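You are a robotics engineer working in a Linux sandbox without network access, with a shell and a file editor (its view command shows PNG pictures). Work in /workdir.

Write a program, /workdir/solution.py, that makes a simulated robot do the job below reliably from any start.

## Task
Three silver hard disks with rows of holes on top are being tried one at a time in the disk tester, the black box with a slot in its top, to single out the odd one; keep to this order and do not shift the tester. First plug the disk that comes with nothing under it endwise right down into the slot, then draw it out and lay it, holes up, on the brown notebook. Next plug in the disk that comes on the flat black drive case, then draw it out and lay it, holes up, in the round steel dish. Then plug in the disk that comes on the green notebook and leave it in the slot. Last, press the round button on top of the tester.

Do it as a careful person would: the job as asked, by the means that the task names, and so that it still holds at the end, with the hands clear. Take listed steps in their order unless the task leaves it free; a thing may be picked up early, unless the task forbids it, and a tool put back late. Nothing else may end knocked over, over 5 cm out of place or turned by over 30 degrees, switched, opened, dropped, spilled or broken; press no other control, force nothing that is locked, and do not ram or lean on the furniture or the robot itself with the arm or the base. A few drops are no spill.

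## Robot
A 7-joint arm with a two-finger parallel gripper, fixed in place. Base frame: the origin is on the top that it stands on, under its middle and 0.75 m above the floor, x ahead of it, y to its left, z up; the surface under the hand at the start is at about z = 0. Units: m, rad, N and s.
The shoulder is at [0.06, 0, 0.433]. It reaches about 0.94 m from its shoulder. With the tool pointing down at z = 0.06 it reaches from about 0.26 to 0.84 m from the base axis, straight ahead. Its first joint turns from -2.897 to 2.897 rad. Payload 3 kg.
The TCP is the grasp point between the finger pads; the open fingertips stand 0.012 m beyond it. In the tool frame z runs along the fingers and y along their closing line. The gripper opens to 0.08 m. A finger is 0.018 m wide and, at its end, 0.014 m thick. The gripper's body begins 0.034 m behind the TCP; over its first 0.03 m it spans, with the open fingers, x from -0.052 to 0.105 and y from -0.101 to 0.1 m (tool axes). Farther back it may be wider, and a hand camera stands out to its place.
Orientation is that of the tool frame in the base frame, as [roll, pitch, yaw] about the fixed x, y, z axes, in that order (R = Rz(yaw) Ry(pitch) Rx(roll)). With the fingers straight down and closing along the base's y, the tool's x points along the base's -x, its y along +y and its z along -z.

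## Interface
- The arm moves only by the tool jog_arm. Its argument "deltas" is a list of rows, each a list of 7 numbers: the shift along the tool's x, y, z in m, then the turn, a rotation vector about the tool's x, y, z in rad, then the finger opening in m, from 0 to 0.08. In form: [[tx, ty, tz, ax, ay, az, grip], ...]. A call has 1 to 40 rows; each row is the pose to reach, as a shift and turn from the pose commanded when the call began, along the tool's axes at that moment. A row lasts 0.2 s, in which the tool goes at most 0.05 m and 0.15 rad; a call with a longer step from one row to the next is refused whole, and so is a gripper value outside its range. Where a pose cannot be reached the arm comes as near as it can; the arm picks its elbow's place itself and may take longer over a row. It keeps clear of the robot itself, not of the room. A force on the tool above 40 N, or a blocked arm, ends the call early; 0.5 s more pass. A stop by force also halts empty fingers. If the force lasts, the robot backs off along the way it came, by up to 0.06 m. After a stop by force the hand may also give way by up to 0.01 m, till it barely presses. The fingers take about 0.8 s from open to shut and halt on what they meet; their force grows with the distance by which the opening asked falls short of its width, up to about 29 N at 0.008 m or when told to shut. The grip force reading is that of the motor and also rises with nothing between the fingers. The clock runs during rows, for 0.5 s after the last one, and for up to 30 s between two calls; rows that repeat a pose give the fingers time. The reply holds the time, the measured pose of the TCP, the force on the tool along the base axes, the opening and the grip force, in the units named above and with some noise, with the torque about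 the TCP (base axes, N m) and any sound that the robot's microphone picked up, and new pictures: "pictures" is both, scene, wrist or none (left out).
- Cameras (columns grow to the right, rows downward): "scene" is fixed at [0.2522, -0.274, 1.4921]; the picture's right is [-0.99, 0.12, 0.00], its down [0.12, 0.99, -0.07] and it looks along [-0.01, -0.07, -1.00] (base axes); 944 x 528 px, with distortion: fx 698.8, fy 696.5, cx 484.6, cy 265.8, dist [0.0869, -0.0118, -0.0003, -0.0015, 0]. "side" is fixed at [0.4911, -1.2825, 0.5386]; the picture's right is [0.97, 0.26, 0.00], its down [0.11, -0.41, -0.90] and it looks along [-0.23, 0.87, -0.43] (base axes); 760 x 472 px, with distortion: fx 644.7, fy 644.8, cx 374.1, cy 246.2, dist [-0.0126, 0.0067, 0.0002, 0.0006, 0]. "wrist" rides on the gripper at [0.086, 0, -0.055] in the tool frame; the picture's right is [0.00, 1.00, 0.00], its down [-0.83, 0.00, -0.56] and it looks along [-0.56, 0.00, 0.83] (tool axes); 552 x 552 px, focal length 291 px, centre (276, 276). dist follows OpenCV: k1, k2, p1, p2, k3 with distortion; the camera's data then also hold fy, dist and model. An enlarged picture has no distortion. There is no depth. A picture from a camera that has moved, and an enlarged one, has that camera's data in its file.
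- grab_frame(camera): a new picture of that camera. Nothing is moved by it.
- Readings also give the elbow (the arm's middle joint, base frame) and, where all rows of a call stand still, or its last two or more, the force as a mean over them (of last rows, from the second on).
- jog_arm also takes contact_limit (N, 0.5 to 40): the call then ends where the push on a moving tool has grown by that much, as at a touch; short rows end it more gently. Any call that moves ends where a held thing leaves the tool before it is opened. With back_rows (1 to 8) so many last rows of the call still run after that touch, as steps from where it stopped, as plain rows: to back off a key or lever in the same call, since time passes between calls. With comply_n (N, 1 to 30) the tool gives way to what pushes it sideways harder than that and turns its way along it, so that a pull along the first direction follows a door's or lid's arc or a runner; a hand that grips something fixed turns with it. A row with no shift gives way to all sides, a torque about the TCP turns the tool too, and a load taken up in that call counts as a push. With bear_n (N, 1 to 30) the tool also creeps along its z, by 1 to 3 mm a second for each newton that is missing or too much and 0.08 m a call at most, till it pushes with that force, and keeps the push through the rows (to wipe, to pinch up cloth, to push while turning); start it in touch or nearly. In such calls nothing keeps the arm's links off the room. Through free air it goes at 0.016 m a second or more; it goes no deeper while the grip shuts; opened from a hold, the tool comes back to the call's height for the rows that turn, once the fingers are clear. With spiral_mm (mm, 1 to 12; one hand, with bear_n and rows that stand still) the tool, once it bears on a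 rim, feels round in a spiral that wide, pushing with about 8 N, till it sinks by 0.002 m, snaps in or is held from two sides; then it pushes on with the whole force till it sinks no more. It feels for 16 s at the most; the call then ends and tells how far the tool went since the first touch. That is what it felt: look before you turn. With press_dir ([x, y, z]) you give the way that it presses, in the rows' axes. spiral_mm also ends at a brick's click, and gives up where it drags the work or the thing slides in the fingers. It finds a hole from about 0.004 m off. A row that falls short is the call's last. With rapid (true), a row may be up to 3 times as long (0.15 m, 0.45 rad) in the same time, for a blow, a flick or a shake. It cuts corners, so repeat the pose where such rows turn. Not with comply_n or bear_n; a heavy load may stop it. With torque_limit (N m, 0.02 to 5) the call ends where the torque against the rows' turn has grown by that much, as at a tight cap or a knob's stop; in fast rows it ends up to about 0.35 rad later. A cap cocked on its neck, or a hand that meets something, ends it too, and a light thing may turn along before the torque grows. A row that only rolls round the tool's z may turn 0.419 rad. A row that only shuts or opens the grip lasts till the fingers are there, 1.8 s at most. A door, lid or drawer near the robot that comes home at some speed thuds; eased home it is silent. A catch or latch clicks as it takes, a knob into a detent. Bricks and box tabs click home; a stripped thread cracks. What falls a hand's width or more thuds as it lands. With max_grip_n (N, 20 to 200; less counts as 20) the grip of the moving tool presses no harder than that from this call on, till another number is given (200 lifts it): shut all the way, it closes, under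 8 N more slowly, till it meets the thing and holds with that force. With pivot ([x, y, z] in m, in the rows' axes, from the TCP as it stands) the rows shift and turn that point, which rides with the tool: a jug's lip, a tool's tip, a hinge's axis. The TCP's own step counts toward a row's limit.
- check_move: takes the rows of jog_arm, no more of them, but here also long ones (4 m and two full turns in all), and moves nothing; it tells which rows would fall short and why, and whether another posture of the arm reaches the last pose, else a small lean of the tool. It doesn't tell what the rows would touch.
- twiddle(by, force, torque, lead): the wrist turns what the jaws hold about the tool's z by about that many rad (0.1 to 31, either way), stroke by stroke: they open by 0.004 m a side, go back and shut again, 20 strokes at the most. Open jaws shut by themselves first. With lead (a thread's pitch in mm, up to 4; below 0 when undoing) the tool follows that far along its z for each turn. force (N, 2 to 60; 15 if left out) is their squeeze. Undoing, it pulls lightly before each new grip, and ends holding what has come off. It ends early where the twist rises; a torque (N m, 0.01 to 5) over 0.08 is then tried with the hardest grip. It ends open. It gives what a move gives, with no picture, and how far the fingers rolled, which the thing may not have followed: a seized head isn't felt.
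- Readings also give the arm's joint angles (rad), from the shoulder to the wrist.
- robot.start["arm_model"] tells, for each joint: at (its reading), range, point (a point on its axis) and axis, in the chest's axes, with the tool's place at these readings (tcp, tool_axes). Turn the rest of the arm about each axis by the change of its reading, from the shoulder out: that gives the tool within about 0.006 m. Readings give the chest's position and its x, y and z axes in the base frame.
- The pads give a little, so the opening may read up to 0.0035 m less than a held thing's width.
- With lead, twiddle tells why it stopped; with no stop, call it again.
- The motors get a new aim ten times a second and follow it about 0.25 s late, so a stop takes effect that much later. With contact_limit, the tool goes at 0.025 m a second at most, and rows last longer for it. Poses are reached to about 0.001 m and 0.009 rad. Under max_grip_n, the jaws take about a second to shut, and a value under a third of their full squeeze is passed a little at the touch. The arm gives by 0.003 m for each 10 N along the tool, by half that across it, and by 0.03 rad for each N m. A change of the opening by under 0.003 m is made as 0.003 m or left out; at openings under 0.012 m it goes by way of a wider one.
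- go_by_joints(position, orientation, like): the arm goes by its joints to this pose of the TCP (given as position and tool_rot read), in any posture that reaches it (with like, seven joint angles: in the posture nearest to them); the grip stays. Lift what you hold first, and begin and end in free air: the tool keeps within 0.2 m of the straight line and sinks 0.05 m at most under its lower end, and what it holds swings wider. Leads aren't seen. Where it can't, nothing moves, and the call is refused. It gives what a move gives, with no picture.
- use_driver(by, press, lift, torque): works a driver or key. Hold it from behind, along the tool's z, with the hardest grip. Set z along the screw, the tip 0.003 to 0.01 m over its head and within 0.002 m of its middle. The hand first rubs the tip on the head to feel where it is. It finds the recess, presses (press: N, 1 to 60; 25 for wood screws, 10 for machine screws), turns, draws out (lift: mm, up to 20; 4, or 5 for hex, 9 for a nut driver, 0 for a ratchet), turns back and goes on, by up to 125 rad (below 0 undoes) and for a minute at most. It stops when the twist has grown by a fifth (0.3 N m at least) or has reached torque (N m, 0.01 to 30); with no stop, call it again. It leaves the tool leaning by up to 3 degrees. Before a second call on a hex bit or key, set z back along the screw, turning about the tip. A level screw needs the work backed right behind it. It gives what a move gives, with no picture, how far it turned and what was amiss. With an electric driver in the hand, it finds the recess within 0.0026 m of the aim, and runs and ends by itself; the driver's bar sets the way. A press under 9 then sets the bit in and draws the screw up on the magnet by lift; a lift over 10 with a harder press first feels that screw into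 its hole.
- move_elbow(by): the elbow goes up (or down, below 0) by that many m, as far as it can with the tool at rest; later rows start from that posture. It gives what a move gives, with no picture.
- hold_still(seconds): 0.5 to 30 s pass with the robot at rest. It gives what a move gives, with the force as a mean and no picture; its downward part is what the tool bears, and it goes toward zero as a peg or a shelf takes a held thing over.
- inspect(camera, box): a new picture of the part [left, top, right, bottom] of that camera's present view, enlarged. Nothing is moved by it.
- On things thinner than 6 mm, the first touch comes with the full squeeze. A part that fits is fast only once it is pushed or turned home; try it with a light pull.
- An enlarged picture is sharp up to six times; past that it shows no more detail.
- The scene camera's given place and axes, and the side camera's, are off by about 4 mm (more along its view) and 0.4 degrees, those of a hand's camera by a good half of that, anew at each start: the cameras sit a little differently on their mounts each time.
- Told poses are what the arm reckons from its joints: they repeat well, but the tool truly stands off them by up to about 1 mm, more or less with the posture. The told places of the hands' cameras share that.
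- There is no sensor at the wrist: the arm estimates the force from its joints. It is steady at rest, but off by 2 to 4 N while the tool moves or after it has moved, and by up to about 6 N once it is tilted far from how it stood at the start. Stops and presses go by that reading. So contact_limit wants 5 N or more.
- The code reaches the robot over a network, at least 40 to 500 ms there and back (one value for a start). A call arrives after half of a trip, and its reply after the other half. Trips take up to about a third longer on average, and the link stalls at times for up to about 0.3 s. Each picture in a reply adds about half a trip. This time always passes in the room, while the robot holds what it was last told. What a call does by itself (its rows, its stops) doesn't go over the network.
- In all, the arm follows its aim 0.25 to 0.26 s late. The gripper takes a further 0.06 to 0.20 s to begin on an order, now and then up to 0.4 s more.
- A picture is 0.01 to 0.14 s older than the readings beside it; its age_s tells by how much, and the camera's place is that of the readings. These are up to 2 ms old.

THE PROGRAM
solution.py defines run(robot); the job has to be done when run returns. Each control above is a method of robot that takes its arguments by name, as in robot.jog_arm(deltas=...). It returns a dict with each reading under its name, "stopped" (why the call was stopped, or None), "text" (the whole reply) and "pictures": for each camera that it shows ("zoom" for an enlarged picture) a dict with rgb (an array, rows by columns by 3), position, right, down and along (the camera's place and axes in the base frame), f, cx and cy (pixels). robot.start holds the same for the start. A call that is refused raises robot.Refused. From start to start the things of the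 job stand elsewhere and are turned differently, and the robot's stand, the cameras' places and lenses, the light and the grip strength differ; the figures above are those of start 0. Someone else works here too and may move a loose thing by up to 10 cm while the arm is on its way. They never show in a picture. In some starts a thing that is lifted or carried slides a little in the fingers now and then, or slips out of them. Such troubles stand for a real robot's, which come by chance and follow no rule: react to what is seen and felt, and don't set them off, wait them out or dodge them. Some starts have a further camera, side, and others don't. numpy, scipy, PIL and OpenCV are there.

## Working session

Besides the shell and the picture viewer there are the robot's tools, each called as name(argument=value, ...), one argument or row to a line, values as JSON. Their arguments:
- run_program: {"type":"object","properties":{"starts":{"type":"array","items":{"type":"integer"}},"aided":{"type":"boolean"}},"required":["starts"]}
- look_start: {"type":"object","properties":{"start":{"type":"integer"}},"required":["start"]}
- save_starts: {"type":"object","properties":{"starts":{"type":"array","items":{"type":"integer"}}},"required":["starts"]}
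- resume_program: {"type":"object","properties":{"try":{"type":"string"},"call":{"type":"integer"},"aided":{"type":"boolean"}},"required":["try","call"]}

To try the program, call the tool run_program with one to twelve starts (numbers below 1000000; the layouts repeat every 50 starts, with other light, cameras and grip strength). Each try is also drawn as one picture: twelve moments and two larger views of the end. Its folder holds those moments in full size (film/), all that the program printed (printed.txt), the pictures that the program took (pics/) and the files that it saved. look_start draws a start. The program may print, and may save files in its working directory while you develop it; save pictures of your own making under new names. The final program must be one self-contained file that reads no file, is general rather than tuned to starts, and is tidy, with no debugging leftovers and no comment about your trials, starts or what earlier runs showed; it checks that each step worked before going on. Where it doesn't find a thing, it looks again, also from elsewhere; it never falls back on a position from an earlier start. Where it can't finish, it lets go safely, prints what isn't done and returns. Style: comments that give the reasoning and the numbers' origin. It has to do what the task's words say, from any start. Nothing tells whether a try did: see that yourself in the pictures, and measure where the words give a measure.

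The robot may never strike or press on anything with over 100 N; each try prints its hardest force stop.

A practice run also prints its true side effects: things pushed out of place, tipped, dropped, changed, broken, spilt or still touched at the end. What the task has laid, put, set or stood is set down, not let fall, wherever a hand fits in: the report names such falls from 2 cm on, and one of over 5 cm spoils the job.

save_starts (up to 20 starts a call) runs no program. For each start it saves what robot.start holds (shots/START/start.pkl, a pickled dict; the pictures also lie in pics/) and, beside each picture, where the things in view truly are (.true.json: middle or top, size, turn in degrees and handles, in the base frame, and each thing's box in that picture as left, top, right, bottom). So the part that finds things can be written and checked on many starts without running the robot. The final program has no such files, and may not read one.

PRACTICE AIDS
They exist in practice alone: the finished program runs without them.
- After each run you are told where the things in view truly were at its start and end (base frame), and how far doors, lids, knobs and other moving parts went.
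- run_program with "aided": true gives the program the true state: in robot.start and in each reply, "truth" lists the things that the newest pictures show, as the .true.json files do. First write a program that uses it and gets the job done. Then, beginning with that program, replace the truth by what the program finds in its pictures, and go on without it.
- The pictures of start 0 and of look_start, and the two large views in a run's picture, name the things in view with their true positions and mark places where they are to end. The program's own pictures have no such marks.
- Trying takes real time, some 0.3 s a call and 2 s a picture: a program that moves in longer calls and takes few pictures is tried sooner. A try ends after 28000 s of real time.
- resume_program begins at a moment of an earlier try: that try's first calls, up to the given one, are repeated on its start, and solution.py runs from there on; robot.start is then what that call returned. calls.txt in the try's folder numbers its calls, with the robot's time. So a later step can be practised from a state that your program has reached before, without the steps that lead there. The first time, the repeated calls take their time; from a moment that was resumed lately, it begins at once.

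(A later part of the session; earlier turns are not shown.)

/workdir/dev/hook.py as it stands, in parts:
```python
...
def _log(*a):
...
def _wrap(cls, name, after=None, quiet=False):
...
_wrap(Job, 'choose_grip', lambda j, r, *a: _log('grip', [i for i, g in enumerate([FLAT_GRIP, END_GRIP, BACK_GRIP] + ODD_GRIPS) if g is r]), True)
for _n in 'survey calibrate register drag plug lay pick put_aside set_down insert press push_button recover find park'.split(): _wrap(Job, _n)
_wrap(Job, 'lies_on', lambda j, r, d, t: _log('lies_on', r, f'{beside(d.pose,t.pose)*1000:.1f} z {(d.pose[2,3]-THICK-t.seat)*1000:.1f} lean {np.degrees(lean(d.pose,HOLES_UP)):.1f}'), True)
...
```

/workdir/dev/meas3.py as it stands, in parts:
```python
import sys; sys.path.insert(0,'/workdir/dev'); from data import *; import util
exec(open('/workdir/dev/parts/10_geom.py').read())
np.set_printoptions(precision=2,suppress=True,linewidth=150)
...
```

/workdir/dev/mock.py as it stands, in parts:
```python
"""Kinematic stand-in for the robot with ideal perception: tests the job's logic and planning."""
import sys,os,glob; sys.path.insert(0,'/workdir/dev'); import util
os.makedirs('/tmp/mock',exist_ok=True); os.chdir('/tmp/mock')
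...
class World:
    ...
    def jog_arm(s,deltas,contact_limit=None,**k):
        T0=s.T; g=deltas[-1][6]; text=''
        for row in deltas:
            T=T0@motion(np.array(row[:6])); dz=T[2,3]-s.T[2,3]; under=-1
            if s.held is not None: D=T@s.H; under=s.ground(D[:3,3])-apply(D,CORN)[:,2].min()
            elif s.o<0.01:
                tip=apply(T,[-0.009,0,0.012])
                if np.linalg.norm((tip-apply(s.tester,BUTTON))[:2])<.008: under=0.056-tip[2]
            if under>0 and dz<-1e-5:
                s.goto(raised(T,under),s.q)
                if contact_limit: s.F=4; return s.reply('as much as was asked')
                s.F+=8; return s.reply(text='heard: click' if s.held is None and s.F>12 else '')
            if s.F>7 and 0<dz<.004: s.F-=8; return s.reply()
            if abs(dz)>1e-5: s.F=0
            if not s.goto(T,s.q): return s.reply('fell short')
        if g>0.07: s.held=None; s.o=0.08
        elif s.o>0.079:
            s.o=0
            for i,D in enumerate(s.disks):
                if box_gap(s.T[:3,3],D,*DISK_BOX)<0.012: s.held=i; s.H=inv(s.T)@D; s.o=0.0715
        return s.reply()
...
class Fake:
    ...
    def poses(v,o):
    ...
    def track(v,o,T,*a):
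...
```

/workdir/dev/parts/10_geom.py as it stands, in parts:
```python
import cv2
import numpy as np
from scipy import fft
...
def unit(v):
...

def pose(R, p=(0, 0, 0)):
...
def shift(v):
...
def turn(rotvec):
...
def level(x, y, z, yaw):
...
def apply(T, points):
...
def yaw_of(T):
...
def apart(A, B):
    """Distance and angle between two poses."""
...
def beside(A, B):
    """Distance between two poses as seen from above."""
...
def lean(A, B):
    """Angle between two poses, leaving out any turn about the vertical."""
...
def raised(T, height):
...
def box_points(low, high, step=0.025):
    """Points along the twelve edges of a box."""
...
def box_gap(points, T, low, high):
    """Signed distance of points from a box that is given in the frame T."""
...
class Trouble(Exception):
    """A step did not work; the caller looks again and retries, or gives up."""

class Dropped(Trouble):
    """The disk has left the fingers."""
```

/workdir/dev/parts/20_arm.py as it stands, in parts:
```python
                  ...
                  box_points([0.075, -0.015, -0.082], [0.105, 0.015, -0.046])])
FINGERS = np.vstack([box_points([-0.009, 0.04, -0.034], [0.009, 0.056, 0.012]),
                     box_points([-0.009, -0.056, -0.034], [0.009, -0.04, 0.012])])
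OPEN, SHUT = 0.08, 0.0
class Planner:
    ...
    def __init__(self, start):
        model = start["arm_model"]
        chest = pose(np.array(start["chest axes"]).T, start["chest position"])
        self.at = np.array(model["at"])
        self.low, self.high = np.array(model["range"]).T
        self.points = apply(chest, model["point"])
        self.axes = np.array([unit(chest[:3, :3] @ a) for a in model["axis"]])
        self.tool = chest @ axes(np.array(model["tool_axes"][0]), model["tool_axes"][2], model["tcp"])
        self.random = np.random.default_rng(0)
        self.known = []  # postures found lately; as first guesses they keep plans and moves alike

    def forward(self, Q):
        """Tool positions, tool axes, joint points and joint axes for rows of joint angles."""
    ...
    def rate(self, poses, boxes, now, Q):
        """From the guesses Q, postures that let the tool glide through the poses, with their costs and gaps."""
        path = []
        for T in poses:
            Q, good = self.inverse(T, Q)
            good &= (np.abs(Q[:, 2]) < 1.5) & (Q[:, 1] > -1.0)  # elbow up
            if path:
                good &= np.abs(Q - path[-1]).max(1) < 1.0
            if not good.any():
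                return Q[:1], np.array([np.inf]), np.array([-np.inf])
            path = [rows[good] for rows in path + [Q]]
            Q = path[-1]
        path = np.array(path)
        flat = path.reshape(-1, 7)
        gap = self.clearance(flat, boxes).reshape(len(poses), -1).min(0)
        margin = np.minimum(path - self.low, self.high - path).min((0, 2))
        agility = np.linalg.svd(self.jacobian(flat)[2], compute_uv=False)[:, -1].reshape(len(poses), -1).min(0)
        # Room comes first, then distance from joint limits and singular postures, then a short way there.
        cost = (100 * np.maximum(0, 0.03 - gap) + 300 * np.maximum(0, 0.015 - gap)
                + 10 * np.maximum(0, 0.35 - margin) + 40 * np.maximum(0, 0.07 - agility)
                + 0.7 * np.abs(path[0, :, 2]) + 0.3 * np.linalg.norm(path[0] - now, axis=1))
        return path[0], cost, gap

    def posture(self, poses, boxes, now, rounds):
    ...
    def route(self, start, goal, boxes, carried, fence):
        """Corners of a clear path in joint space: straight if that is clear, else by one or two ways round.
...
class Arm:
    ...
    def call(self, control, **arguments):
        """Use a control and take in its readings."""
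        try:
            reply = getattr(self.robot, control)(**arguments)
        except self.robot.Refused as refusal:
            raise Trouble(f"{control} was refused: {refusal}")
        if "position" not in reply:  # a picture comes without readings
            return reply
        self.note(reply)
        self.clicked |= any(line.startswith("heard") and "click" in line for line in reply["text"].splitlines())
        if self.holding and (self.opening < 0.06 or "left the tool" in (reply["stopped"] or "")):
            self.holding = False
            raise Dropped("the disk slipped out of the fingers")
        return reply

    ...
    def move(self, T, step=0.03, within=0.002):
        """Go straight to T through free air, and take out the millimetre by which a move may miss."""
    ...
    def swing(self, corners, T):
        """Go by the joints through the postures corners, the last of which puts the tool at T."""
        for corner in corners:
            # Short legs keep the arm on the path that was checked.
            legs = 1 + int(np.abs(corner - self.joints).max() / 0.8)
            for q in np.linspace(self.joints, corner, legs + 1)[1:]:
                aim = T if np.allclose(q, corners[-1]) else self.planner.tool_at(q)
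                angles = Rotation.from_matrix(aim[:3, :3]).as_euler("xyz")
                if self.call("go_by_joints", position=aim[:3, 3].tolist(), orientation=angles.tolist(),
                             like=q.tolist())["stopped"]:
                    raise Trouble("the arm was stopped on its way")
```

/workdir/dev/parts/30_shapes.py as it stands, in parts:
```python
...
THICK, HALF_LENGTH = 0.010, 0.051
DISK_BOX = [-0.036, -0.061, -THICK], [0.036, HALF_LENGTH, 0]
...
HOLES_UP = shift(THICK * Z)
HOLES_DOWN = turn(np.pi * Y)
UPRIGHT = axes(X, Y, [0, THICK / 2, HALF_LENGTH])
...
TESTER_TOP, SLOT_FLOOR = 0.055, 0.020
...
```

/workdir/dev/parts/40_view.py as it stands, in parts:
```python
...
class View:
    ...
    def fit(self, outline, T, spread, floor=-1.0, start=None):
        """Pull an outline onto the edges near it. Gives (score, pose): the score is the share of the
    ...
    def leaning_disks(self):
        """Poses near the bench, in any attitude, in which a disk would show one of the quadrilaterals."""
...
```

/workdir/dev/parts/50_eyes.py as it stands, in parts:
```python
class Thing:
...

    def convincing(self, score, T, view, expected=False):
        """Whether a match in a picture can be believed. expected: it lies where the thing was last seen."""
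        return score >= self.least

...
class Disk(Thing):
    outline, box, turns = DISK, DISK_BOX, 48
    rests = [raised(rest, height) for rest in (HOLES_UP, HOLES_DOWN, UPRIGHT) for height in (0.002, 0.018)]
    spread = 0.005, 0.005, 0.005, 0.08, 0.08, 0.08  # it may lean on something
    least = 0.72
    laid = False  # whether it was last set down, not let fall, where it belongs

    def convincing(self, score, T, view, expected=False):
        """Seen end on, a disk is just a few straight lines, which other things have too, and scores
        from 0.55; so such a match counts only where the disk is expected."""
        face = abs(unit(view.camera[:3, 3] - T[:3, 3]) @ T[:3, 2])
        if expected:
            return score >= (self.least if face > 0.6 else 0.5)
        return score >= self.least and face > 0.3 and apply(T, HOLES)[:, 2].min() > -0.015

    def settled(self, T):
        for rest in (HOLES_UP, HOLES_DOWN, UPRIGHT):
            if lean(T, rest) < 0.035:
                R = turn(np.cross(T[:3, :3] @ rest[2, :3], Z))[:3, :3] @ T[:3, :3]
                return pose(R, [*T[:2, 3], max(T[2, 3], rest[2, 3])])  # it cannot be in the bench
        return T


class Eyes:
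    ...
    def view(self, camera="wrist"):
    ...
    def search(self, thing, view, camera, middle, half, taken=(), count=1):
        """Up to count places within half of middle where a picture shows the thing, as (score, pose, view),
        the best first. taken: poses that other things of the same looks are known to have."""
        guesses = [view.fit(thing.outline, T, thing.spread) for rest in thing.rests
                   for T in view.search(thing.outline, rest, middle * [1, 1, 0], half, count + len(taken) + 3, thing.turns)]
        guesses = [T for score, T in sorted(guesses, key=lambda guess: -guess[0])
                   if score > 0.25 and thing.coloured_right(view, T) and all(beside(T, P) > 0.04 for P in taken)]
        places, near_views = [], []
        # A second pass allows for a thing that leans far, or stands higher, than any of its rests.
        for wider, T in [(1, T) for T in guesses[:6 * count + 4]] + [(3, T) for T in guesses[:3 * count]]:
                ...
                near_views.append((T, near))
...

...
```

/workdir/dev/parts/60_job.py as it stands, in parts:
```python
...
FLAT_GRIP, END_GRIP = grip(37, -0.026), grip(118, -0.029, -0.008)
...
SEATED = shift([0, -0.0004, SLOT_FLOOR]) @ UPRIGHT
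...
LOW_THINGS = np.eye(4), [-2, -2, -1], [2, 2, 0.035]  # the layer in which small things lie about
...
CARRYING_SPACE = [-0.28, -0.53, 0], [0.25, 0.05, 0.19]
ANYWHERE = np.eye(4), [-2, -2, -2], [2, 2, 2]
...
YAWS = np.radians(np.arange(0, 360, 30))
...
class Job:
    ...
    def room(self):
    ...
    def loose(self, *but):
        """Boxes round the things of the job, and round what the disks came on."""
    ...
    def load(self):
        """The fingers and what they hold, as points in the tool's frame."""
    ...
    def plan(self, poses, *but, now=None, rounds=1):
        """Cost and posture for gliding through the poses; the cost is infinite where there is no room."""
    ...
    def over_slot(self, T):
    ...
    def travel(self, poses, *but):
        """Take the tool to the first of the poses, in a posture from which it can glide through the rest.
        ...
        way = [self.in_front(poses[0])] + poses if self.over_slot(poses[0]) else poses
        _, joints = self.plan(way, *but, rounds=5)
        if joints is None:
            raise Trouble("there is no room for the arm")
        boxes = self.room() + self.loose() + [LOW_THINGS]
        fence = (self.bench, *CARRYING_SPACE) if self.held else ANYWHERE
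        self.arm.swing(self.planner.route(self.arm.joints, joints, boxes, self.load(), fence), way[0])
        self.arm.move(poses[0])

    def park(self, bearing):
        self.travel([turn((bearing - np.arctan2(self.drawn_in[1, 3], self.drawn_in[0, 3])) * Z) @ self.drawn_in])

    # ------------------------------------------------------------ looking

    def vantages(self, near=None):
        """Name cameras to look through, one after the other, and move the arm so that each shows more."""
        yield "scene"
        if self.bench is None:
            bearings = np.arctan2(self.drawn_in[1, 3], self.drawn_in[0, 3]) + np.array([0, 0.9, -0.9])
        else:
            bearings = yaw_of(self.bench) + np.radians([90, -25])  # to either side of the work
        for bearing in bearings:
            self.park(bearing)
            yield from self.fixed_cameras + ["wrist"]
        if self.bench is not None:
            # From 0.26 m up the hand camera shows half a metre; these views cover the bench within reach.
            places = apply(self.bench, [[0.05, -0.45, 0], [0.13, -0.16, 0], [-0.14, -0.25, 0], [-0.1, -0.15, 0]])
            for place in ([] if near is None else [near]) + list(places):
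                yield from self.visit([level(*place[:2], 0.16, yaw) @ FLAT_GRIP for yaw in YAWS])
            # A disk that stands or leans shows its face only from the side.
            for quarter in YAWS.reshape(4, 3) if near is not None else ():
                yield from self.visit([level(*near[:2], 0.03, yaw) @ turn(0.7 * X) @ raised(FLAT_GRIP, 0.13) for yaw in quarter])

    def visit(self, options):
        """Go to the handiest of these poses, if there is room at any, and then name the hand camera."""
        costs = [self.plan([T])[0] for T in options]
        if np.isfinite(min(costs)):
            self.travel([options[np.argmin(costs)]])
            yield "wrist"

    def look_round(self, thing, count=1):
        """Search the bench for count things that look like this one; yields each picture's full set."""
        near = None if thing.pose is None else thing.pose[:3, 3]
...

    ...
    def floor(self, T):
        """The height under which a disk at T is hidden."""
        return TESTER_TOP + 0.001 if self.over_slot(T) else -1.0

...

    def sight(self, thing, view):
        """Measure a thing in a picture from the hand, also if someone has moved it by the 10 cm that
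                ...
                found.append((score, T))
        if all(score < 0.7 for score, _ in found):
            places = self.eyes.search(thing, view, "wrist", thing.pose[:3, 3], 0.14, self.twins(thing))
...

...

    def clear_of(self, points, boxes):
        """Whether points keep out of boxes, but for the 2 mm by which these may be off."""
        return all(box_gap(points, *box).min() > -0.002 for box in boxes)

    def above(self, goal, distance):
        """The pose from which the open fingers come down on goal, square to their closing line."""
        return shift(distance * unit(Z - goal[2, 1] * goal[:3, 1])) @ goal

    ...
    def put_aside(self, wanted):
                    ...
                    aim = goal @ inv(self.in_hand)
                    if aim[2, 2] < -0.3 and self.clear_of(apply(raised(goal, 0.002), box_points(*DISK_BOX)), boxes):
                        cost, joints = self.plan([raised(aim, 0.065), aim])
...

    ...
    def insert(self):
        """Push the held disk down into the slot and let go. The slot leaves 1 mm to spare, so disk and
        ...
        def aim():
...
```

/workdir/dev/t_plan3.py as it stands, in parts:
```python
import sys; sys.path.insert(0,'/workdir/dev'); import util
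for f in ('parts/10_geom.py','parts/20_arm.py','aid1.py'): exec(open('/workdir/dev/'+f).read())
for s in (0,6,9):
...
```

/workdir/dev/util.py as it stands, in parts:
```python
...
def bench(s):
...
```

View /tmp/m.png

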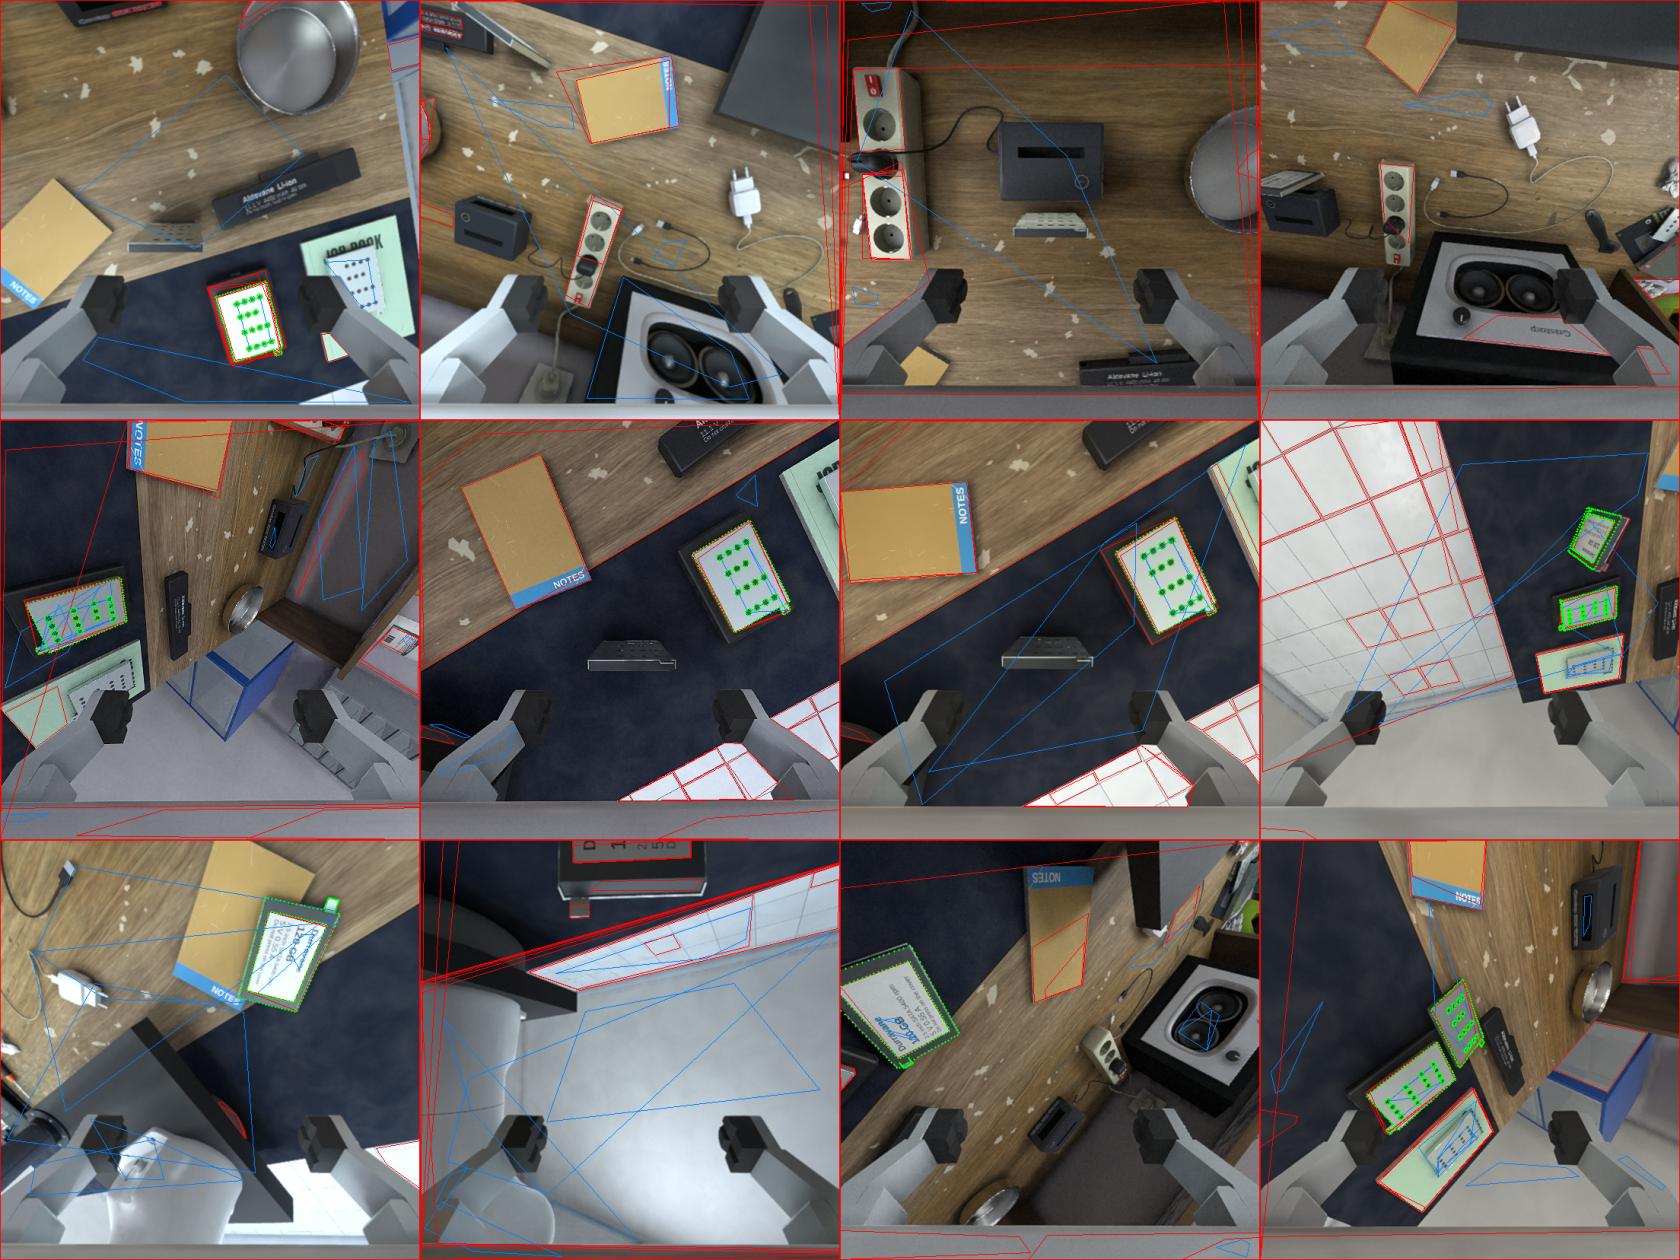

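```bash
cd /workdir; sed -n '/^\[ 48 /,/^\[ 95 /p' runs/023_start8/log.txt | cut -c1-150 | head -50; cat > /tmp/e.py <<'EOF'
import sys; sys.path.insert(0,'/workdir/dev'); from sub import sub
sub('50_eyes.py',[
('''    def convincing(self, score, T, view, expected=False):
        """Whether a match''','''    def guesses(self, view, middle, half, count):
        """Rough poses within half of middle in which a picture may show the thing."""
        return [T for rest in self.rests for T in view.search(self.outline, rest, middle * [1, 1, 0], half, count, self.turns)]

    def convincing(self, score, T, view, expected=False):
        """Whether a match'''),
("for rest in (HOLES_UP, HOLES_DOWN, UPRIGHT) for height in (0.002, 0.018)]","for rest in (HOLES_UP, HOLES_DOWN) for height in (0.002, 0.018)]"),
('''    def convincing(self, score, T, view, expected=False):
        """Seen end on''','''    def guesses(self, view, middle, half, count):
        leaning = view.leaning_disks() if view.lens is None else []  # the fixed cameras are too far off for that
        return super().guesses(view, middle, half, count) + [T for T in leaning if beside(T, shift(middle)) < 1.5 * half]

    def convincing(self, score, T, view, expected=False):
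        """Seen end on'''),
(('''        guesses = [view.fit(thing.outline, T, thing.spread) for rest''','''        guesses = [T for score'''),
'''        guesses = [view.fit(thing.outline, T, thing.spread) for T in thing.guesses(view, middle, half, count + len(taken) + 3)]
'''),
("# A second pass allows for a thing that leans far, or stands higher, than any of its rests.","# A second pass allows for guesses that are farther off."),
])
sub('20_arm.py',[
("FINGERS = np.vstack([box_points([-0.009, 0.04, -0.034], [0.009, 0.056, 0.012]),\n                     box_points([-0.009, -0.056, -0.034], [0.009, -0.04, 0.012])])",
 "FINGERS = np.vstack([box_points([-0.009, y, -0.034], [0.009, y + 0.016, 0.012], 0.01) for y in (0.04, -0.056)])"),
("        self.known = []  # postures found lately; as first guesses they keep plans and moves alike\n",
 "        self.known = []  # postures found lately; as first guesses they keep plans and moves alike\n        self.refused = []  # postures that the robot would not go to\n"),
("        return path[0], cost, gap\n","        for q in self.refused:\n            cost += 3 * np.maximum(0, 1 - np.abs(path[0] - q).max(1) / 0.6)\n        return path[0], cost, gap\n"),
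('''                if self.call("go_by_joints", position=aim[:3, 3].tolist(), orientation=angles.tolist(),
                             like=q.tolist())["stopped"]:
                    raise Trouble("the arm was stopped on its way")
''','''                try:
                    reply = self.call("go_by_joints", position=aim[:3, 3].tolist(), orientation=angles.tolist(), like=q.tolist())
                except Refusal:
                    self.planner.refused.append(corners[-1])
                    raise
                if reply["stopped"]:
                    raise Trouble("the arm was stopped on its way")
'''),
('raise Trouble(f"{control} was refused: {refusal}")','raise Refusal(f"{control} was refused: {refusal}")'),
])
sub('10_geom.py',[('class Dropped(Trouble):','class Refusal(Trouble):\n    """The robot would not carry out a call; nothing has moved."""\n\n\nclass Dropped(Trouble):')])
sub('60_job.py',[
(("        _, joints = self.plan(way, *but, rounds=5)","    # ------------------------------------------------------------ looking"),
'''        boxes = self.room() + self.loose() + [LOW_THINGS]
        fence = (self.bench, *CARRYING_SPACE) if self.held else ANYWHERE
        for _ in range(3):
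            _, joints = self.plan(way, *but, rounds=5)
            if joints is not None:
                with suppress(Refusal):  # the next plan takes another posture
                    self.arm.swing(self.planner.route(self.arm.joints, joints, boxes, self.load(), fence), way[0])
                    return self.arm.move(poses[0])
        raise Trouble("there is no room for the arm")

    def visit(self, options):
        """Go to the handiest of these poses; tell whether the arm got there."""
        costs = [self.plan([T])[0] for T in options]
        with suppress(Trouble):
            if np.isfinite(min(costs)):
                self.travel([options[np.argmin(costs)]])
                return True
        return False

'''),
(("    def vantages(self, near=None):","    def look_round"),
'''    def vantages(self, near=None):
        """Name cameras to look through, one after the other, and move the arm so that each shows more."""
        def above(place):
            """From 0.26 m up the hand camera shows half a metre of the bench."""
            return [level(*place[:2], 0.16, yaw) @ FLAT_GRIP for yaw in YAWS]

        def aslant(place, yaws):
            """A disk that stands or leans shows its face only from the side."""
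            return [level(*place[:2], 0.04, yaw) @ turn(-0.75 * X) @ turn(roll * Z) @ raised(FLAT_GRIP, 0.16)
                    for yaw in yaws for roll in (0, np.pi)]

        def from_hand(stations):
            return ("wrist" for options in stations if self.visit(options))

        if near is not None:
            yield from from_hand([above(near)] + [aslant(near, yaws) for yaws in YAWS.reshape(4, 3)])
        yield "scene"
        start = np.arctan2(self.drawn_in[1, 3], self.drawn_in[0, 3])
        # Swung to either side of the work, the arm frees the view of the fixed cameras.
        for swing in (0, 0.9, -0.9) if self.bench is None else yaw_of(self.bench) + np.radians([90, -25]) - start:
            if self.visit([turn((swing + more) * Z) @ self.drawn_in for more in (-0.1, 0, 0.1)]):
                yield from self.fixed_cameras + ["wrist"]
        if self.bench is not None:  # these places cover the bench within reach
            places = apply(self.bench, [[0.05, -0.45, 0], [0.13, -0.16, 0], [-0.14, -0.25, 0], [-0.1, -0.15, 0]])
            yield from from_hand([above(place) for place in places])
            yield from from_hand([aslant(place, yaws) for place in places[:3] for yaws in YAWS.reshape(3, 4)])

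'''),
(("    def sight(self, thing, view):","        if all(score < 0.7"),
'''    def expected(self, thing, view):
        """Poses in which a thing is likely to be found."""
        if not isinstance(thing, Disk):
            return [] if thing.lost else [thing.pose]
        if not thing.lost:
            # From behind, only the small tab tells a disk's ends apart, and a far view may have mixed them up.
            from_behind = unit(view.camera[:3, 3] - thing.pose[:3, 3]) @ thing.pose[:3, 2] < -0.5
            return [thing.pose] + [thing.pose @ turn(np.pi * Z)] * int(from_behind)
        # A disk that falls connector first often stays standing, or drops into the slot.
        standing = level(*apply(thing.pose, [0, HALF_LENGTH, -THICK / 2])[:2], 0.002, yaw_of(thing.pose)) @ UPRIGHT
        return [standing] * int(lean(thing.pose, UPRIGHT) < 0.3) + [self.tester.pose @ SEATED] * int(self.over_slot(thing.pose))

    def sight(self, thing, view):
        """Measure a thing in a picture from the hand, also if someone has moved it by the 10 cm that
        they may. Tells how far it was from where it was thought to be."""
        found = []
        for guess in self.expected(thing, view):
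            score, T = view.track(thing.outline, guess, thing.spread, self.floor(guess) if isinstance(thing, Disk) else -1.0)
            if thing.convincing(score, T, view, apart(T, guess)[0] < 0.015):
                found.append((score, T))
'''),
('''        return TESTER_TOP + 0.001 if self.over_slot(T) else -1.0''','''        return TESTER_TOP + 0.001 if self.tester.pose is not None and beside(T, self.tester.pose) < 0.03 else -1.0'''),
(("    def clear_of(self, points, boxes):","    def above(self, goal"),
'''    def clear_of(self, points, boxes):
        """Whether points can come down to their place without meeting a box. The last 3 mm are left
        out, since a box that they are to rest on may be that much off."""
        column = points + np.arange(0.003, 0.035, 0.005)[:, None, None] * Z
        return all(box_gap(column, *box).min() > 0.0005 for box in boxes)

'''),
("self.clear_of(apply(raised(goal, 0.002), box_points(*DISK_BOX)), boxes)","self.clear_of(apply(raised(goal, 0.001), box_points(*DISK_BOX, 0.01)), boxes)"),
])
sub('10_geom.py',[("import cv2\n","from contextlib import suppress\n\nimport cv2\n")])
EOF
python3 /tmp/e.py; sed -i "s/ recover find park'/ recover find'/" dev/hook.py; cat >> dev/hook.py <<'EOF'
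_wrap(Job, 'visit', lambda j, r, o: r or _log('visit failed'), True)
EOF
dev/build.sh dev/hook.py dev/stress.py; (OMP_NUM_THREADS=1 python3 dev/mock.py plain 0 4 & OMP_NUM_THREADS=1 python3 dev/mock.py drop 0 4; wait)
```

```text
[ 48    56]   search the first disk wrist pic 21 [0.9] -> [(0.9, [441.0, -229.0, 20.0], 'err [0.5 1.3 2.3] tilt 14.1/14')]
[ 48    56]   sight the first disk pic 21  moved 232.6 at [  25.5 -382.9   22.1] err [0.5 1.3 2.3] tilt 14.1/14
[ 48    56]  plug the first disk
[ 48    56]   pick the first disk
[ 48    56]    grip [8]
[ 50    62]    travel [  -5.  -364.9   94.6] q [-0.4  0.5 -0.   2.4 -0.4  0.5  0.7] gap 87 
[ 51    62]    sight the first disk pic 22 0.94 moved 2.4 at [  25.7 -382.5   19.9] err [0.9 1.3 0.1] tilt 14.2/14
[ 53    64]    sight the first disk pic 23 0.95 moved 0.6 at [  26.1 -382.8   19.9] err [0.9 0.8 0. ] tilt 14.2/14
[ 56    68]    lower True left 3.5 F 2.3
[ 57    68]    sight the first disk pic 24 0.97 moved 0.5 at [  26.1 -383.1   19.8] err [ 0.8  0.6 -0.1] tilt 13.9/14
[ 57    68]    TROUBLE in pick : something is in the way of the fingers at the first disk pic 24 scores []
[ 57    68]  recover
[ 59    72]  plug the first disk
[ 59    72]   pick the first disk
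[ 59    72]    grip []
[ 59    72]    drag the first disk
[ 63    80]     travel [  26.4 -383.5   82.1] q [-0.6  0.5  0.   2.5 -0.1  0.1  0.6] gap 97 
[ 67    85]     lower True left 11.9 F 3.5
[ 68    87]     wipe [-26.  15.   0.] 7.8
[ 72    91]     search the first disk wrist pic 25 [0.96] -> [(0.96, [415.0, -214.0, 18.0], 'err [ 1.6  0.2 -0.3] tilt 15.3/15')]
[ 72    91]     sight the first disk pic 25  moved 2.2 at [  -3.4 -390.6   20.5] err [ 1.6  0.2 -0.3] tilt 15.3/15
[ 72    91]    grip []
[ 72    91]    drag the first disk
[ 74    98]     travel [  -3.2 -390.1   82.5] q [-0.6  0.5  0.   2.6 -0.1  0.1  0.6] gap 98 
[ 77   102]     lower True left 12.1 F 1.9
[ 78   104]     wipe [-15.  26.   0.] 7.8
[ 82   109]     search the first disk wrist pic 26 [0.96] -> [(0.96, [401.0, -188.0, 17.0], 'err [ 1.   0.5 -0.6] tilt 13.4/13')]
[ 82   109]     sight the first disk pic 26  moved 3.5 at [ -31.6 -381.8   19.3] err [ 1.   0.5 -0.6] tilt 13.4/13
[ 82   109]    grip []
[ 82   109]    drag the first disk
[ 84   116]     travel [ -31.6 -381.6   81. ] q [-0.5  0.5 -0.   2.7 -0.  -0.   0.6] gap 101 
[ 87   121]     lower True left 1.0 F 1.2
[ 88   123]     wipe [ 0. 30.  0.] 7.8
[ 92   127]     search the first disk wrist pic 27 [0.96] -> [(0.96, [402.0, -163.0, 9.0], 'err [ 1.  -0.4 -0.8] tilt 0.2/0')]
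[ 92   127]     sight the first disk pic 27  moved 20.5 at [ -48.7 -363.2   12. ] err [ 1.  -0.3  0. ] tilt 0.0/0
[ 92   127]    grip [7]
[ 94   133]    travel [ -49.2 -362.9   87.2] q [-0.4  0.5 -0.   2.6  0.2  0.3  0.1] gap 107 
[ 95   133]    sight the first disk pic 28 0.96 moved 0.7 at [ -49.2 -362.7   12. ] err [ 1.   0.3 -0. ] tilt 0.0/0
1588 solution.py
0 {} [] calls 242 gap 9 47s The job is done. 
0 {'seed': 0, 'drop': 42} ['drop1 [ 0.3 -0.1] up=True'] calls 210 gap 17 89s the disk slipped out of the fingers. the fingertips met nothing. the fingertips met nothing. the fingertips met nothing. the fingertips met nothing. the fingertips met nothing. the fingertips met nothing. the fingertips met nothing. the fingertips met nothing. Not done: lay it in the dish; plug in the third disk; see that the fi
1 {} [] calls 216 gap 18 42s The job is done. 
2 {} [] calls 216 gap 18 42s The job is done. 
1 {'seed': 1, 'drop': 24} ['drop1 [-0.1 -0.5] up=False'] calls 230 gap 18 46s the disk slipped out of the fingers. The job is done. 
3 {} [] calls 225 gap 18 39s The job is done. 
2 {'seed': 2, 'drop': 42} [] calls 216 gap 18 42s The job is done. 
3 {'seed': 3, 'drop': 40} ['drop2 [ 0.1 -0.4] up=False'] calls 234 gap 18 67s the disk slipped out of the fingers. the fingertips met nothing. the fingertips met nothing. the fingertips met nothing. the fingertips met nothing. the fingertips met nothing. the fingertips met nothing. the fingertips met nothing. the fingertips met nothing. Not done: plug in the third disk; see that the first disk is still on
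```

```bash
cd /workdir; python3 - <<'EOF'
s=open('dev/mock.py').read()
s=s.replace("""under=0.056-tip[2]
""","""under=0.056-tip[2]
                tip=apply(T,[[-0.009,0,0.012],[0.009,0,0.012]]); tip=tip[tip[:,2].argmin()]
                for i,D in enumerate(s.disks):
                    if beside(shift(tip),D)<0.02 and abs(D[2,2])>.9:
                        under=apply(D,CORN)[:,2].max()-tip[2]
                        if k.get('bear_n'):
                            D[:2,3]+=(T[:3,3]-s.T[:3,3])[:2]; under=-1
                            if row is deltas[-1]: s.events.append('drag')
""")
open('dev/mock.py','w').write(s)
EOF
(OMP_NUM_THREADS=1 python3 dev/mock.py drop 0 1 & OMP_NUM_THREADS=1 python3 dev/mock.py drop 3 4; wait)
```

```text
3 {'seed': 3, 'drop': 40} ['drop2 [ 0.1 -0.4] up=False', 'drag', 'drag'] calls 263 gap 12 50s the disk slipped out of the fingers. The job is done. 
0 {'seed': 0, 'drop': 42} ['drop1 [ 0.3 -0.1] up=True', 'drag', 'drag'] calls 258 gap 11 62s the disk slipped out of the fingers. The job is done. 
```

run_program(
  starts=[6,7,9,10],
  aided=true,
)

```text
start 6: the program ran to its end; ended at 492 s after 382 calls; force stops 0; side effects: spare disk was dropped, not set down; spare disk was let fall 6 cm into its place; picture: runs/025_start6/film.png
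truly, at the start (base frame, m): spare disk middle [0.35, 0.045, 0.005], turned 90.0 degrees; disk tester bay top [0.45, 0.53, 0.02], turned 0.0 degrees; brown notebook middle [0.265, 0.232, 0.004], turned -62.0 degrees; spare disk middle [0.5, 0.045, 0.021], turned 90.0 degrees; steel parts dish middle [0.64, 0.375, 0.021], turned 171.0 degrees; spare disk middle [0.67, 0.045, 0.012], turned 90.0 degrees; test button middle [0.485, 0.498, 0.055], slid to -0.0 (shut 0.0, open 0.002); laptop battery middle [0.6, 0.22, 0.009], turned 5.0 degrees; external drive middle [0.5, 0.05, 0.008], turned 0.0 degrees; brown notebook cover middle [0.265, 0.232, 0.008], turned to -0.0 degrees (shut 0.0, open 180.0); green notebook cover middle [0.68, 0.03, 0.007], turned to -0.0 degrees (shut 0.0, open 180.0); green notebook middle [0.68, 0.03, 0.003], turned 0.0 degrees; disk tester middle [0.45, 0.52, 0.028], turned 0.0 degrees
truly, at the end (base frame, m): spare disk middle [0.451, 0.451, 0.056], turned -87.0 degrees; disk tester bay top [0.45, 0.53, 0.02], turned 0.0 degrees; brown notebook middle [0.265, 0.233, 0.004], turned -62.0 degrees; spare disk middle [0.5, 0.045, 0.021], turned 90.0 degrees; steel parts dish middle [0.64, 0.375, 0.021], turned 171.0 degrees; spare disk middle [0.67, 0.045, 0.012], turned 90.0 degrees; test button middle [0.485, 0.498, 0.055], slid to -0.0 (shut 0.0, open 0.002); disk tester middle [0.45, 0.52, 0.028], turned 0.0 degrees; disk tester cord middle [0.325, 0.551, 0.031]; black power adapter middle [0.25, 0.517, 0.039], turned 0.0 degrees; power strip middle [0.25, 0.512, 0.021], turned 0.0 degrees; power strip switch middle [0.25, 0.604, 0.045], turned to -12.0 degrees (shut -12.0, open 12.0); sponge middle [0.49, 0.67, 0.339]; laptop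 battery middle [0.6, 0.22, 0.009], turned 5.0 degrees; paint brush middle [0.35, 0.67, 0.331], turned 86.0 degrees; small white plug middle [0.181, 0.434, 0.004], turned 154.0 degrees
truly, parts that move: test button slides from 0 (shut) to 2 (open) mm: -0 at the start, -0 to -0 on the way, -0 at the end; brown notebook cover turns from 0 (shut) to 180 (open) degrees: -0 at the start, -0 to -0 on the way, -0 at the end; green notebook cover turns from 0 (shut) to 180 (open) degrees: -0 at the start, -0 to -0 on the way, -0 at the end; speaker volume knob turns from 0 (shut) to 270 (open) degrees: 0 at the start, 0 to 0 on the way, 0 at the end; power strip switch turns from -12 (shut) to 12 (open) degrees: -12 at the start, -12 to -12 on the way, -12 at the end
Trouble: injected.
Trouble: injected.
Trouble: the first disk cannot be taken.
Trouble: the first disk cannot be taken.
Trouble: the first disk cannot be taken.
Trouble: the first disk cannot be taken.
Trouble: the first disk cannot be taken.
Trouble: the first disk cannot be taken.
Trouble: the first disk cannot be taken.
Trouble: the first disk cannot be taken.
FAILED at step 6

start 7: the program ran to its end; ended at 250 s after 154 calls; force stops 0; side effects: spare disk was dropped, not set down; spare disk was let fall 9 cm into its place; picture: runs/025_start7/film.png
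truly, at the start (base frame, m): spare disk middle [0.35, 0.045, 0.005], turned 90.0 degrees; disk tester bay top [0.45, 0.53, 0.02], turned 0.0 degrees; brown notebook middle [0.216, 0.19, 0.004], turned -34.0 degrees; spare disk middle [0.5, 0.045, 0.021], turned 90.0 degrees; steel parts dish middle [0.691, 0.512, 0.021], turned -138.0 degrees; spare disk middle [0.67, 0.045, 0.012], turned 90.0 degrees; test button middle [0.485, 0.498, 0.055], slid to -0.0 (shut 0.0, open 0.002); laptop battery middle [0.6, 0.22, 0.009], turned 5.0 degrees; external drive middle [0.5, 0.05, 0.008], turned 0.0 degrees; green notebook cover middle [0.68, 0.03, 0.007], turned to -0.0 degrees (shut 0.0, open 180.0); green notebook middle [0.68, 0.03, 0.003], turned 0.0 degrees; disk tester middle [0.45, 0.52, 0.028], turned 0.0 degrees; brown notebook cover middle [0.216, 0.19, 0.008], turned to -0.0 degrees (shut 0.0, open 180.0)
truly, at the end (base frame, m): spare disk middle [0.555, 0.458, 0.036], turned 176.0 degrees; disk tester bay top [0.45, 0.53, 0.02], turned 0.0 degrees; brown notebook middle [0.216, 0.19, 0.004], turned -34.0 degrees; spare disk middle [0.5, 0.045, 0.021], turned 90.0 degrees; steel parts dish middle [0.691, 0.512, 0.021], turned -138.0 degrees; spare disk middle [0.67, 0.045, 0.012], turned 90.0 degrees; test button middle [0.485, 0.498, 0.055], slid to -0.0 (shut 0.0, open 0.002); disk tester middle [0.45, 0.52, 0.028], turned 0.0 degrees; disk tester cord middle [0.325, 0.551, 0.031]; black power adapter middle [0.25, 0.517, 0.039], turned 0.0 degrees; power strip middle [0.25, 0.512, 0.021], turned 0.0 degrees; sponge middle [0.49, 0.67, 0.339]; power strip switch middle [0.25, 0.604, 0.045], turned to -12.0 degrees (shut -12.0, open 12.0); paint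 brush middle [0.35, 0.67, 0.331], turned 86.0 degrees; laptop battery middle [0.6, 0.22, 0.009], turned 5.0 degrees; small white plug middle [0.181, 0.434, 0.004], turned 154.0 degrees
truly, parts that move: test button slides from 0 (shut) to 2 (open) mm: -0 at the start, -0 to -0 on the way, -0 at the end; green notebook cover turns from 0 (shut) to 180 (open) degrees: -0 at the start, -0 to -0 on the way, -0 at the end; brown notebook cover turns from 0 (shut) to 180 (open) degrees: -0 at the start, -0 to -0 on the way, -0 at the end; power strip switch turns from -12 (shut) to 12 (open) degrees: -12 at the start, -12 to -12 on the way, -12 at the end
Trouble: injected.
Trouble: injected.
Trouble: injected.
Trouble: the first disk is not where it was.
Trouble: there is no way to take the first disk.
Trouble: there is no way to take the first disk.
Trouble: there is no way to take the first disk.
Trouble: there is no way to take the first disk.
Trouble: there is no way to take the first disk.
Trouble: there is no way to take the first disk.
FAILED at step 3

start 9: the program ran to its end; ended at 1310 s after 682 calls; force stops 0; side effects: spare disk was dropped, not set down; spare disk was let fall 8 cm into its place; picture: runs/025_start9/film.png
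truly, at the start (base frame, m): spare disk middle [0.209, -0.216, 0.005], turned 45.0 degrees; disk tester bay top [0.622, 0.057, 0.02], turned -45.0 degrees; brown notebook middle [0.296, -0.03, 0.004], turned -76.0 degrees; spare disk middle [0.315, -0.322, 0.021], turned 45.0 degrees; steel parts dish middle [0.586, -0.133, 0.021], turned 144.0 degrees; spare disk middle [0.435, -0.442, 0.012], turned 45.0 degrees; test button middle [0.624, 0.009, 0.055], slid to -0.0 (shut 0.0, open 0.002); speaker volume knob middle [0.377, 0.307, 0.222], turned to 0.0 degrees (shut 0.0, open 270.0); usb stick middle [0.516, 0.29, 0.328], turned 15.0 degrees; black power adapter middle [0.472, 0.189, 0.039], turned -45.0 degrees; pliers middle [0.486, 0.39, 0.331], turned 35.0 degrees; small white plug middle [0.364, 0.18, 0.004], turned 109.0 degrees; power strip middle [0.468, 0.185, 0.021], turned -45.0 degrees; black usb plug middle [0.317, 0.193, 0.004], turned -137.0 degrees; black micro plug middle [0.402, 0.241, 0.004], turned -137.0 degrees; power strip switch middle [0.533, 0.25, 0.045], turned to -12.0 degrees (shut -12.0, open 12.0)
truly, at the end (base frame, m): spare disk middle [0.316, -0.306, 0.031], turned 126.0 degrees; disk tester bay top [0.622, 0.057, 0.02], turned -45.0 degrees; brown notebook middle [0.296, -0.03, 0.004], turned -76.0 degrees; spare disk middle [0.316, -0.323, 0.021], turned 44.0 degrees; steel parts dish middle [0.586, -0.133, 0.021], turned 144.0 degrees; spare disk middle [0.434, -0.444, 0.012], turned 46.0 degrees; test button middle [0.624, 0.01, 0.055], slid to -0.0 (shut 0.0, open 0.002); external drive middle [0.319, -0.318, 0.008], turned -46.0 degrees; brown notebook cover middle [0.296, -0.03, 0.008], turned to -0.0 degrees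 (shut 0.0, open 180.0); laptop battery middle [0.509, -0.268, 0.009], turned -40.0 degrees; green notebook cover middle [0.432, -0.46, 0.007], turned to -0.0 degrees (shut 0.0, open 180.0); green notebook middle [0.432, -0.459, 0.003], turned -45.0 degrees
truly, parts that move: test button slides from 0 (shut) to 2 (open) mm: -0 at the start, -0 to -0 on the way, -0 at the end; speaker volume knob turns from 0 (shut) to 270 (open) degrees: 0 at the start, 0 to 0 on the way, 0 at the end; power strip switch turns from -12 (shut) to 12 (open) degrees: -12 at the start, -12 to -12 on the way, -12 at the end; brown notebook cover turns from 0 (shut) to 180 (open) degrees: -0 at the start, -0 to -0 on the way, -0 at the end; green notebook cover turns from 0 (shut) to 180 (open) degrees: -0 at the start, -0 to -0 on the way, -0 at the end
Trouble: injected.
Trouble: the disk slipped out of the fingers.
Trouble: injected.
Trouble: the disk slipped out of the fingers.
Trouble: injected.
Trouble: the disk slipped out of the fingers.
Trouble: injected.
Trouble: injected.
Trouble: injected.
Trouble: the disk slipped out of the fingers.
Trouble: the first disk is not where it was.
Trouble: the first disk is not where it was.
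Trouble: the first disk is not where it was.
Trouble: the first disk is not where it was.
Trouble: the first disk is not where it was.
Trouble: the first disk is not where it was.
Trouble: the first disk is not where it was.
Trouble: the first disk is not where it was.
FAILED at step 5

start 10: the program ran to its end; ended at 469 s after 304 calls; force stops 0; side effects: spare disk was let fall 3 cm into its place; picture: runs/025_start10/film.png
truly, at the start (base frame, m): spare disk middle [0.279, -0.216, 0.005], turned 45.0 degrees; disk tester bay top [0.693, 0.057, 0.02], turned -45.0 degrees; brown notebook middle [0.326, -0.012, 0.004], turned -89.0 degrees; spare disk middle [0.386, -0.322, 0.021], turned 45.0 degrees; steel parts dish middle [0.767, -0.227, 0.021], turned 111.0 degrees; spare disk middle [0.506, -0.442, 0.012], turned 45.0 degrees; test button middle [0.695, 0.009, 0.055], slid to -0.0 (shut 0.0, open 0.002); external drive middle [0.389, -0.318, 0.008], turned -45.0 degrees; green notebook cover middle [0.503, -0.46, 0.007], turned to -0.0 degrees (shut 0.0, open 180.0); green notebook middle [0.502, -0.459, 0.003], turned -45.0 degrees; laptop battery middle [0.58, -0.268, 0.009], turned -40.0 degrees; brown notebook cover middle [0.326, -0.012, 0.008], turned to -0.0 degrees (shut 0.0, open 180.0)
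truly, at the end (base frame, m): spare disk middle [0.453, -0.121, 0.036], turned -51.0 degrees; disk tester bay top [0.693, 0.057, 0.02], turned -45.0 degrees; brown notebook middle [0.326, -0.012, 0.004], turned -89.0 degrees; spare disk middle [0.386, -0.322, 0.021], turned 45.0 degrees; steel parts dish middle [0.767, -0.227, 0.021], turned 111.0 degrees; spare disk middle [0.506, -0.442, 0.012], turned 45.0 degrees; test button middle [0.695, 0.009, 0.055], slid to -0.0 (shut 0.0, open 0.002); external drive middle [0.389, -0.318, 0.008], turned -45.0 degrees; laptop battery middle [0.58, -0.268, 0.009], turned -40.0 degrees; green notebook cover middle [0.503, -0.46, 0.007], turned to -0.0 degrees (shut 0.0, open 180.0); green notebook middle [0.502, -0.459, 0.003], turned -45.0 degrees; brown notebook cover middle [0.326, -0.012, 0.008], turned to -0.0 degrees (shut 0.0, open 180.0); disk tester middle [0.686, 0.05, 0.028], turned -45.0 degrees
truly, parts that move: test button slides from 0 (shut) to 2 (open) mm: -0 at the start, -0 to -0 on the way, -0 at the end; green notebook cover turns from 0 (shut) to 180 (open) degrees: -0 at the start, -0 to -0 on the way, -0 at the end; brown notebook cover turns from 0 (shut) to 180 (open) degrees: -0 at the start, -0 to -0 on the way, -0 at the end; speaker volume knob turns from 0 (shut) to 270 (open) degrees: 0 at the start, 0 to 0 on the way, 0 at the end; power strip switch turns from -12 (shut) to 12 (open) degrees: -12 at the start, -12 to -12 on the way, -12 at the end
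Trouble: the disk slipped out of the fingers.
Trouble: injected.
Trouble: injected.
Trouble: there is no way to take the first disk.
Trouble: there is no way to take the first disk.
Trouble: there is no way to take the first disk.
Trouble: there is no way to take the first disk.
Trouble: there is no way to take the first disk.
Trouble: there is no way to take the first disk.
Trouble: there is no way to take the first disk.
Trouble: there is no way to take the first disk.
FAILED at step 5
```

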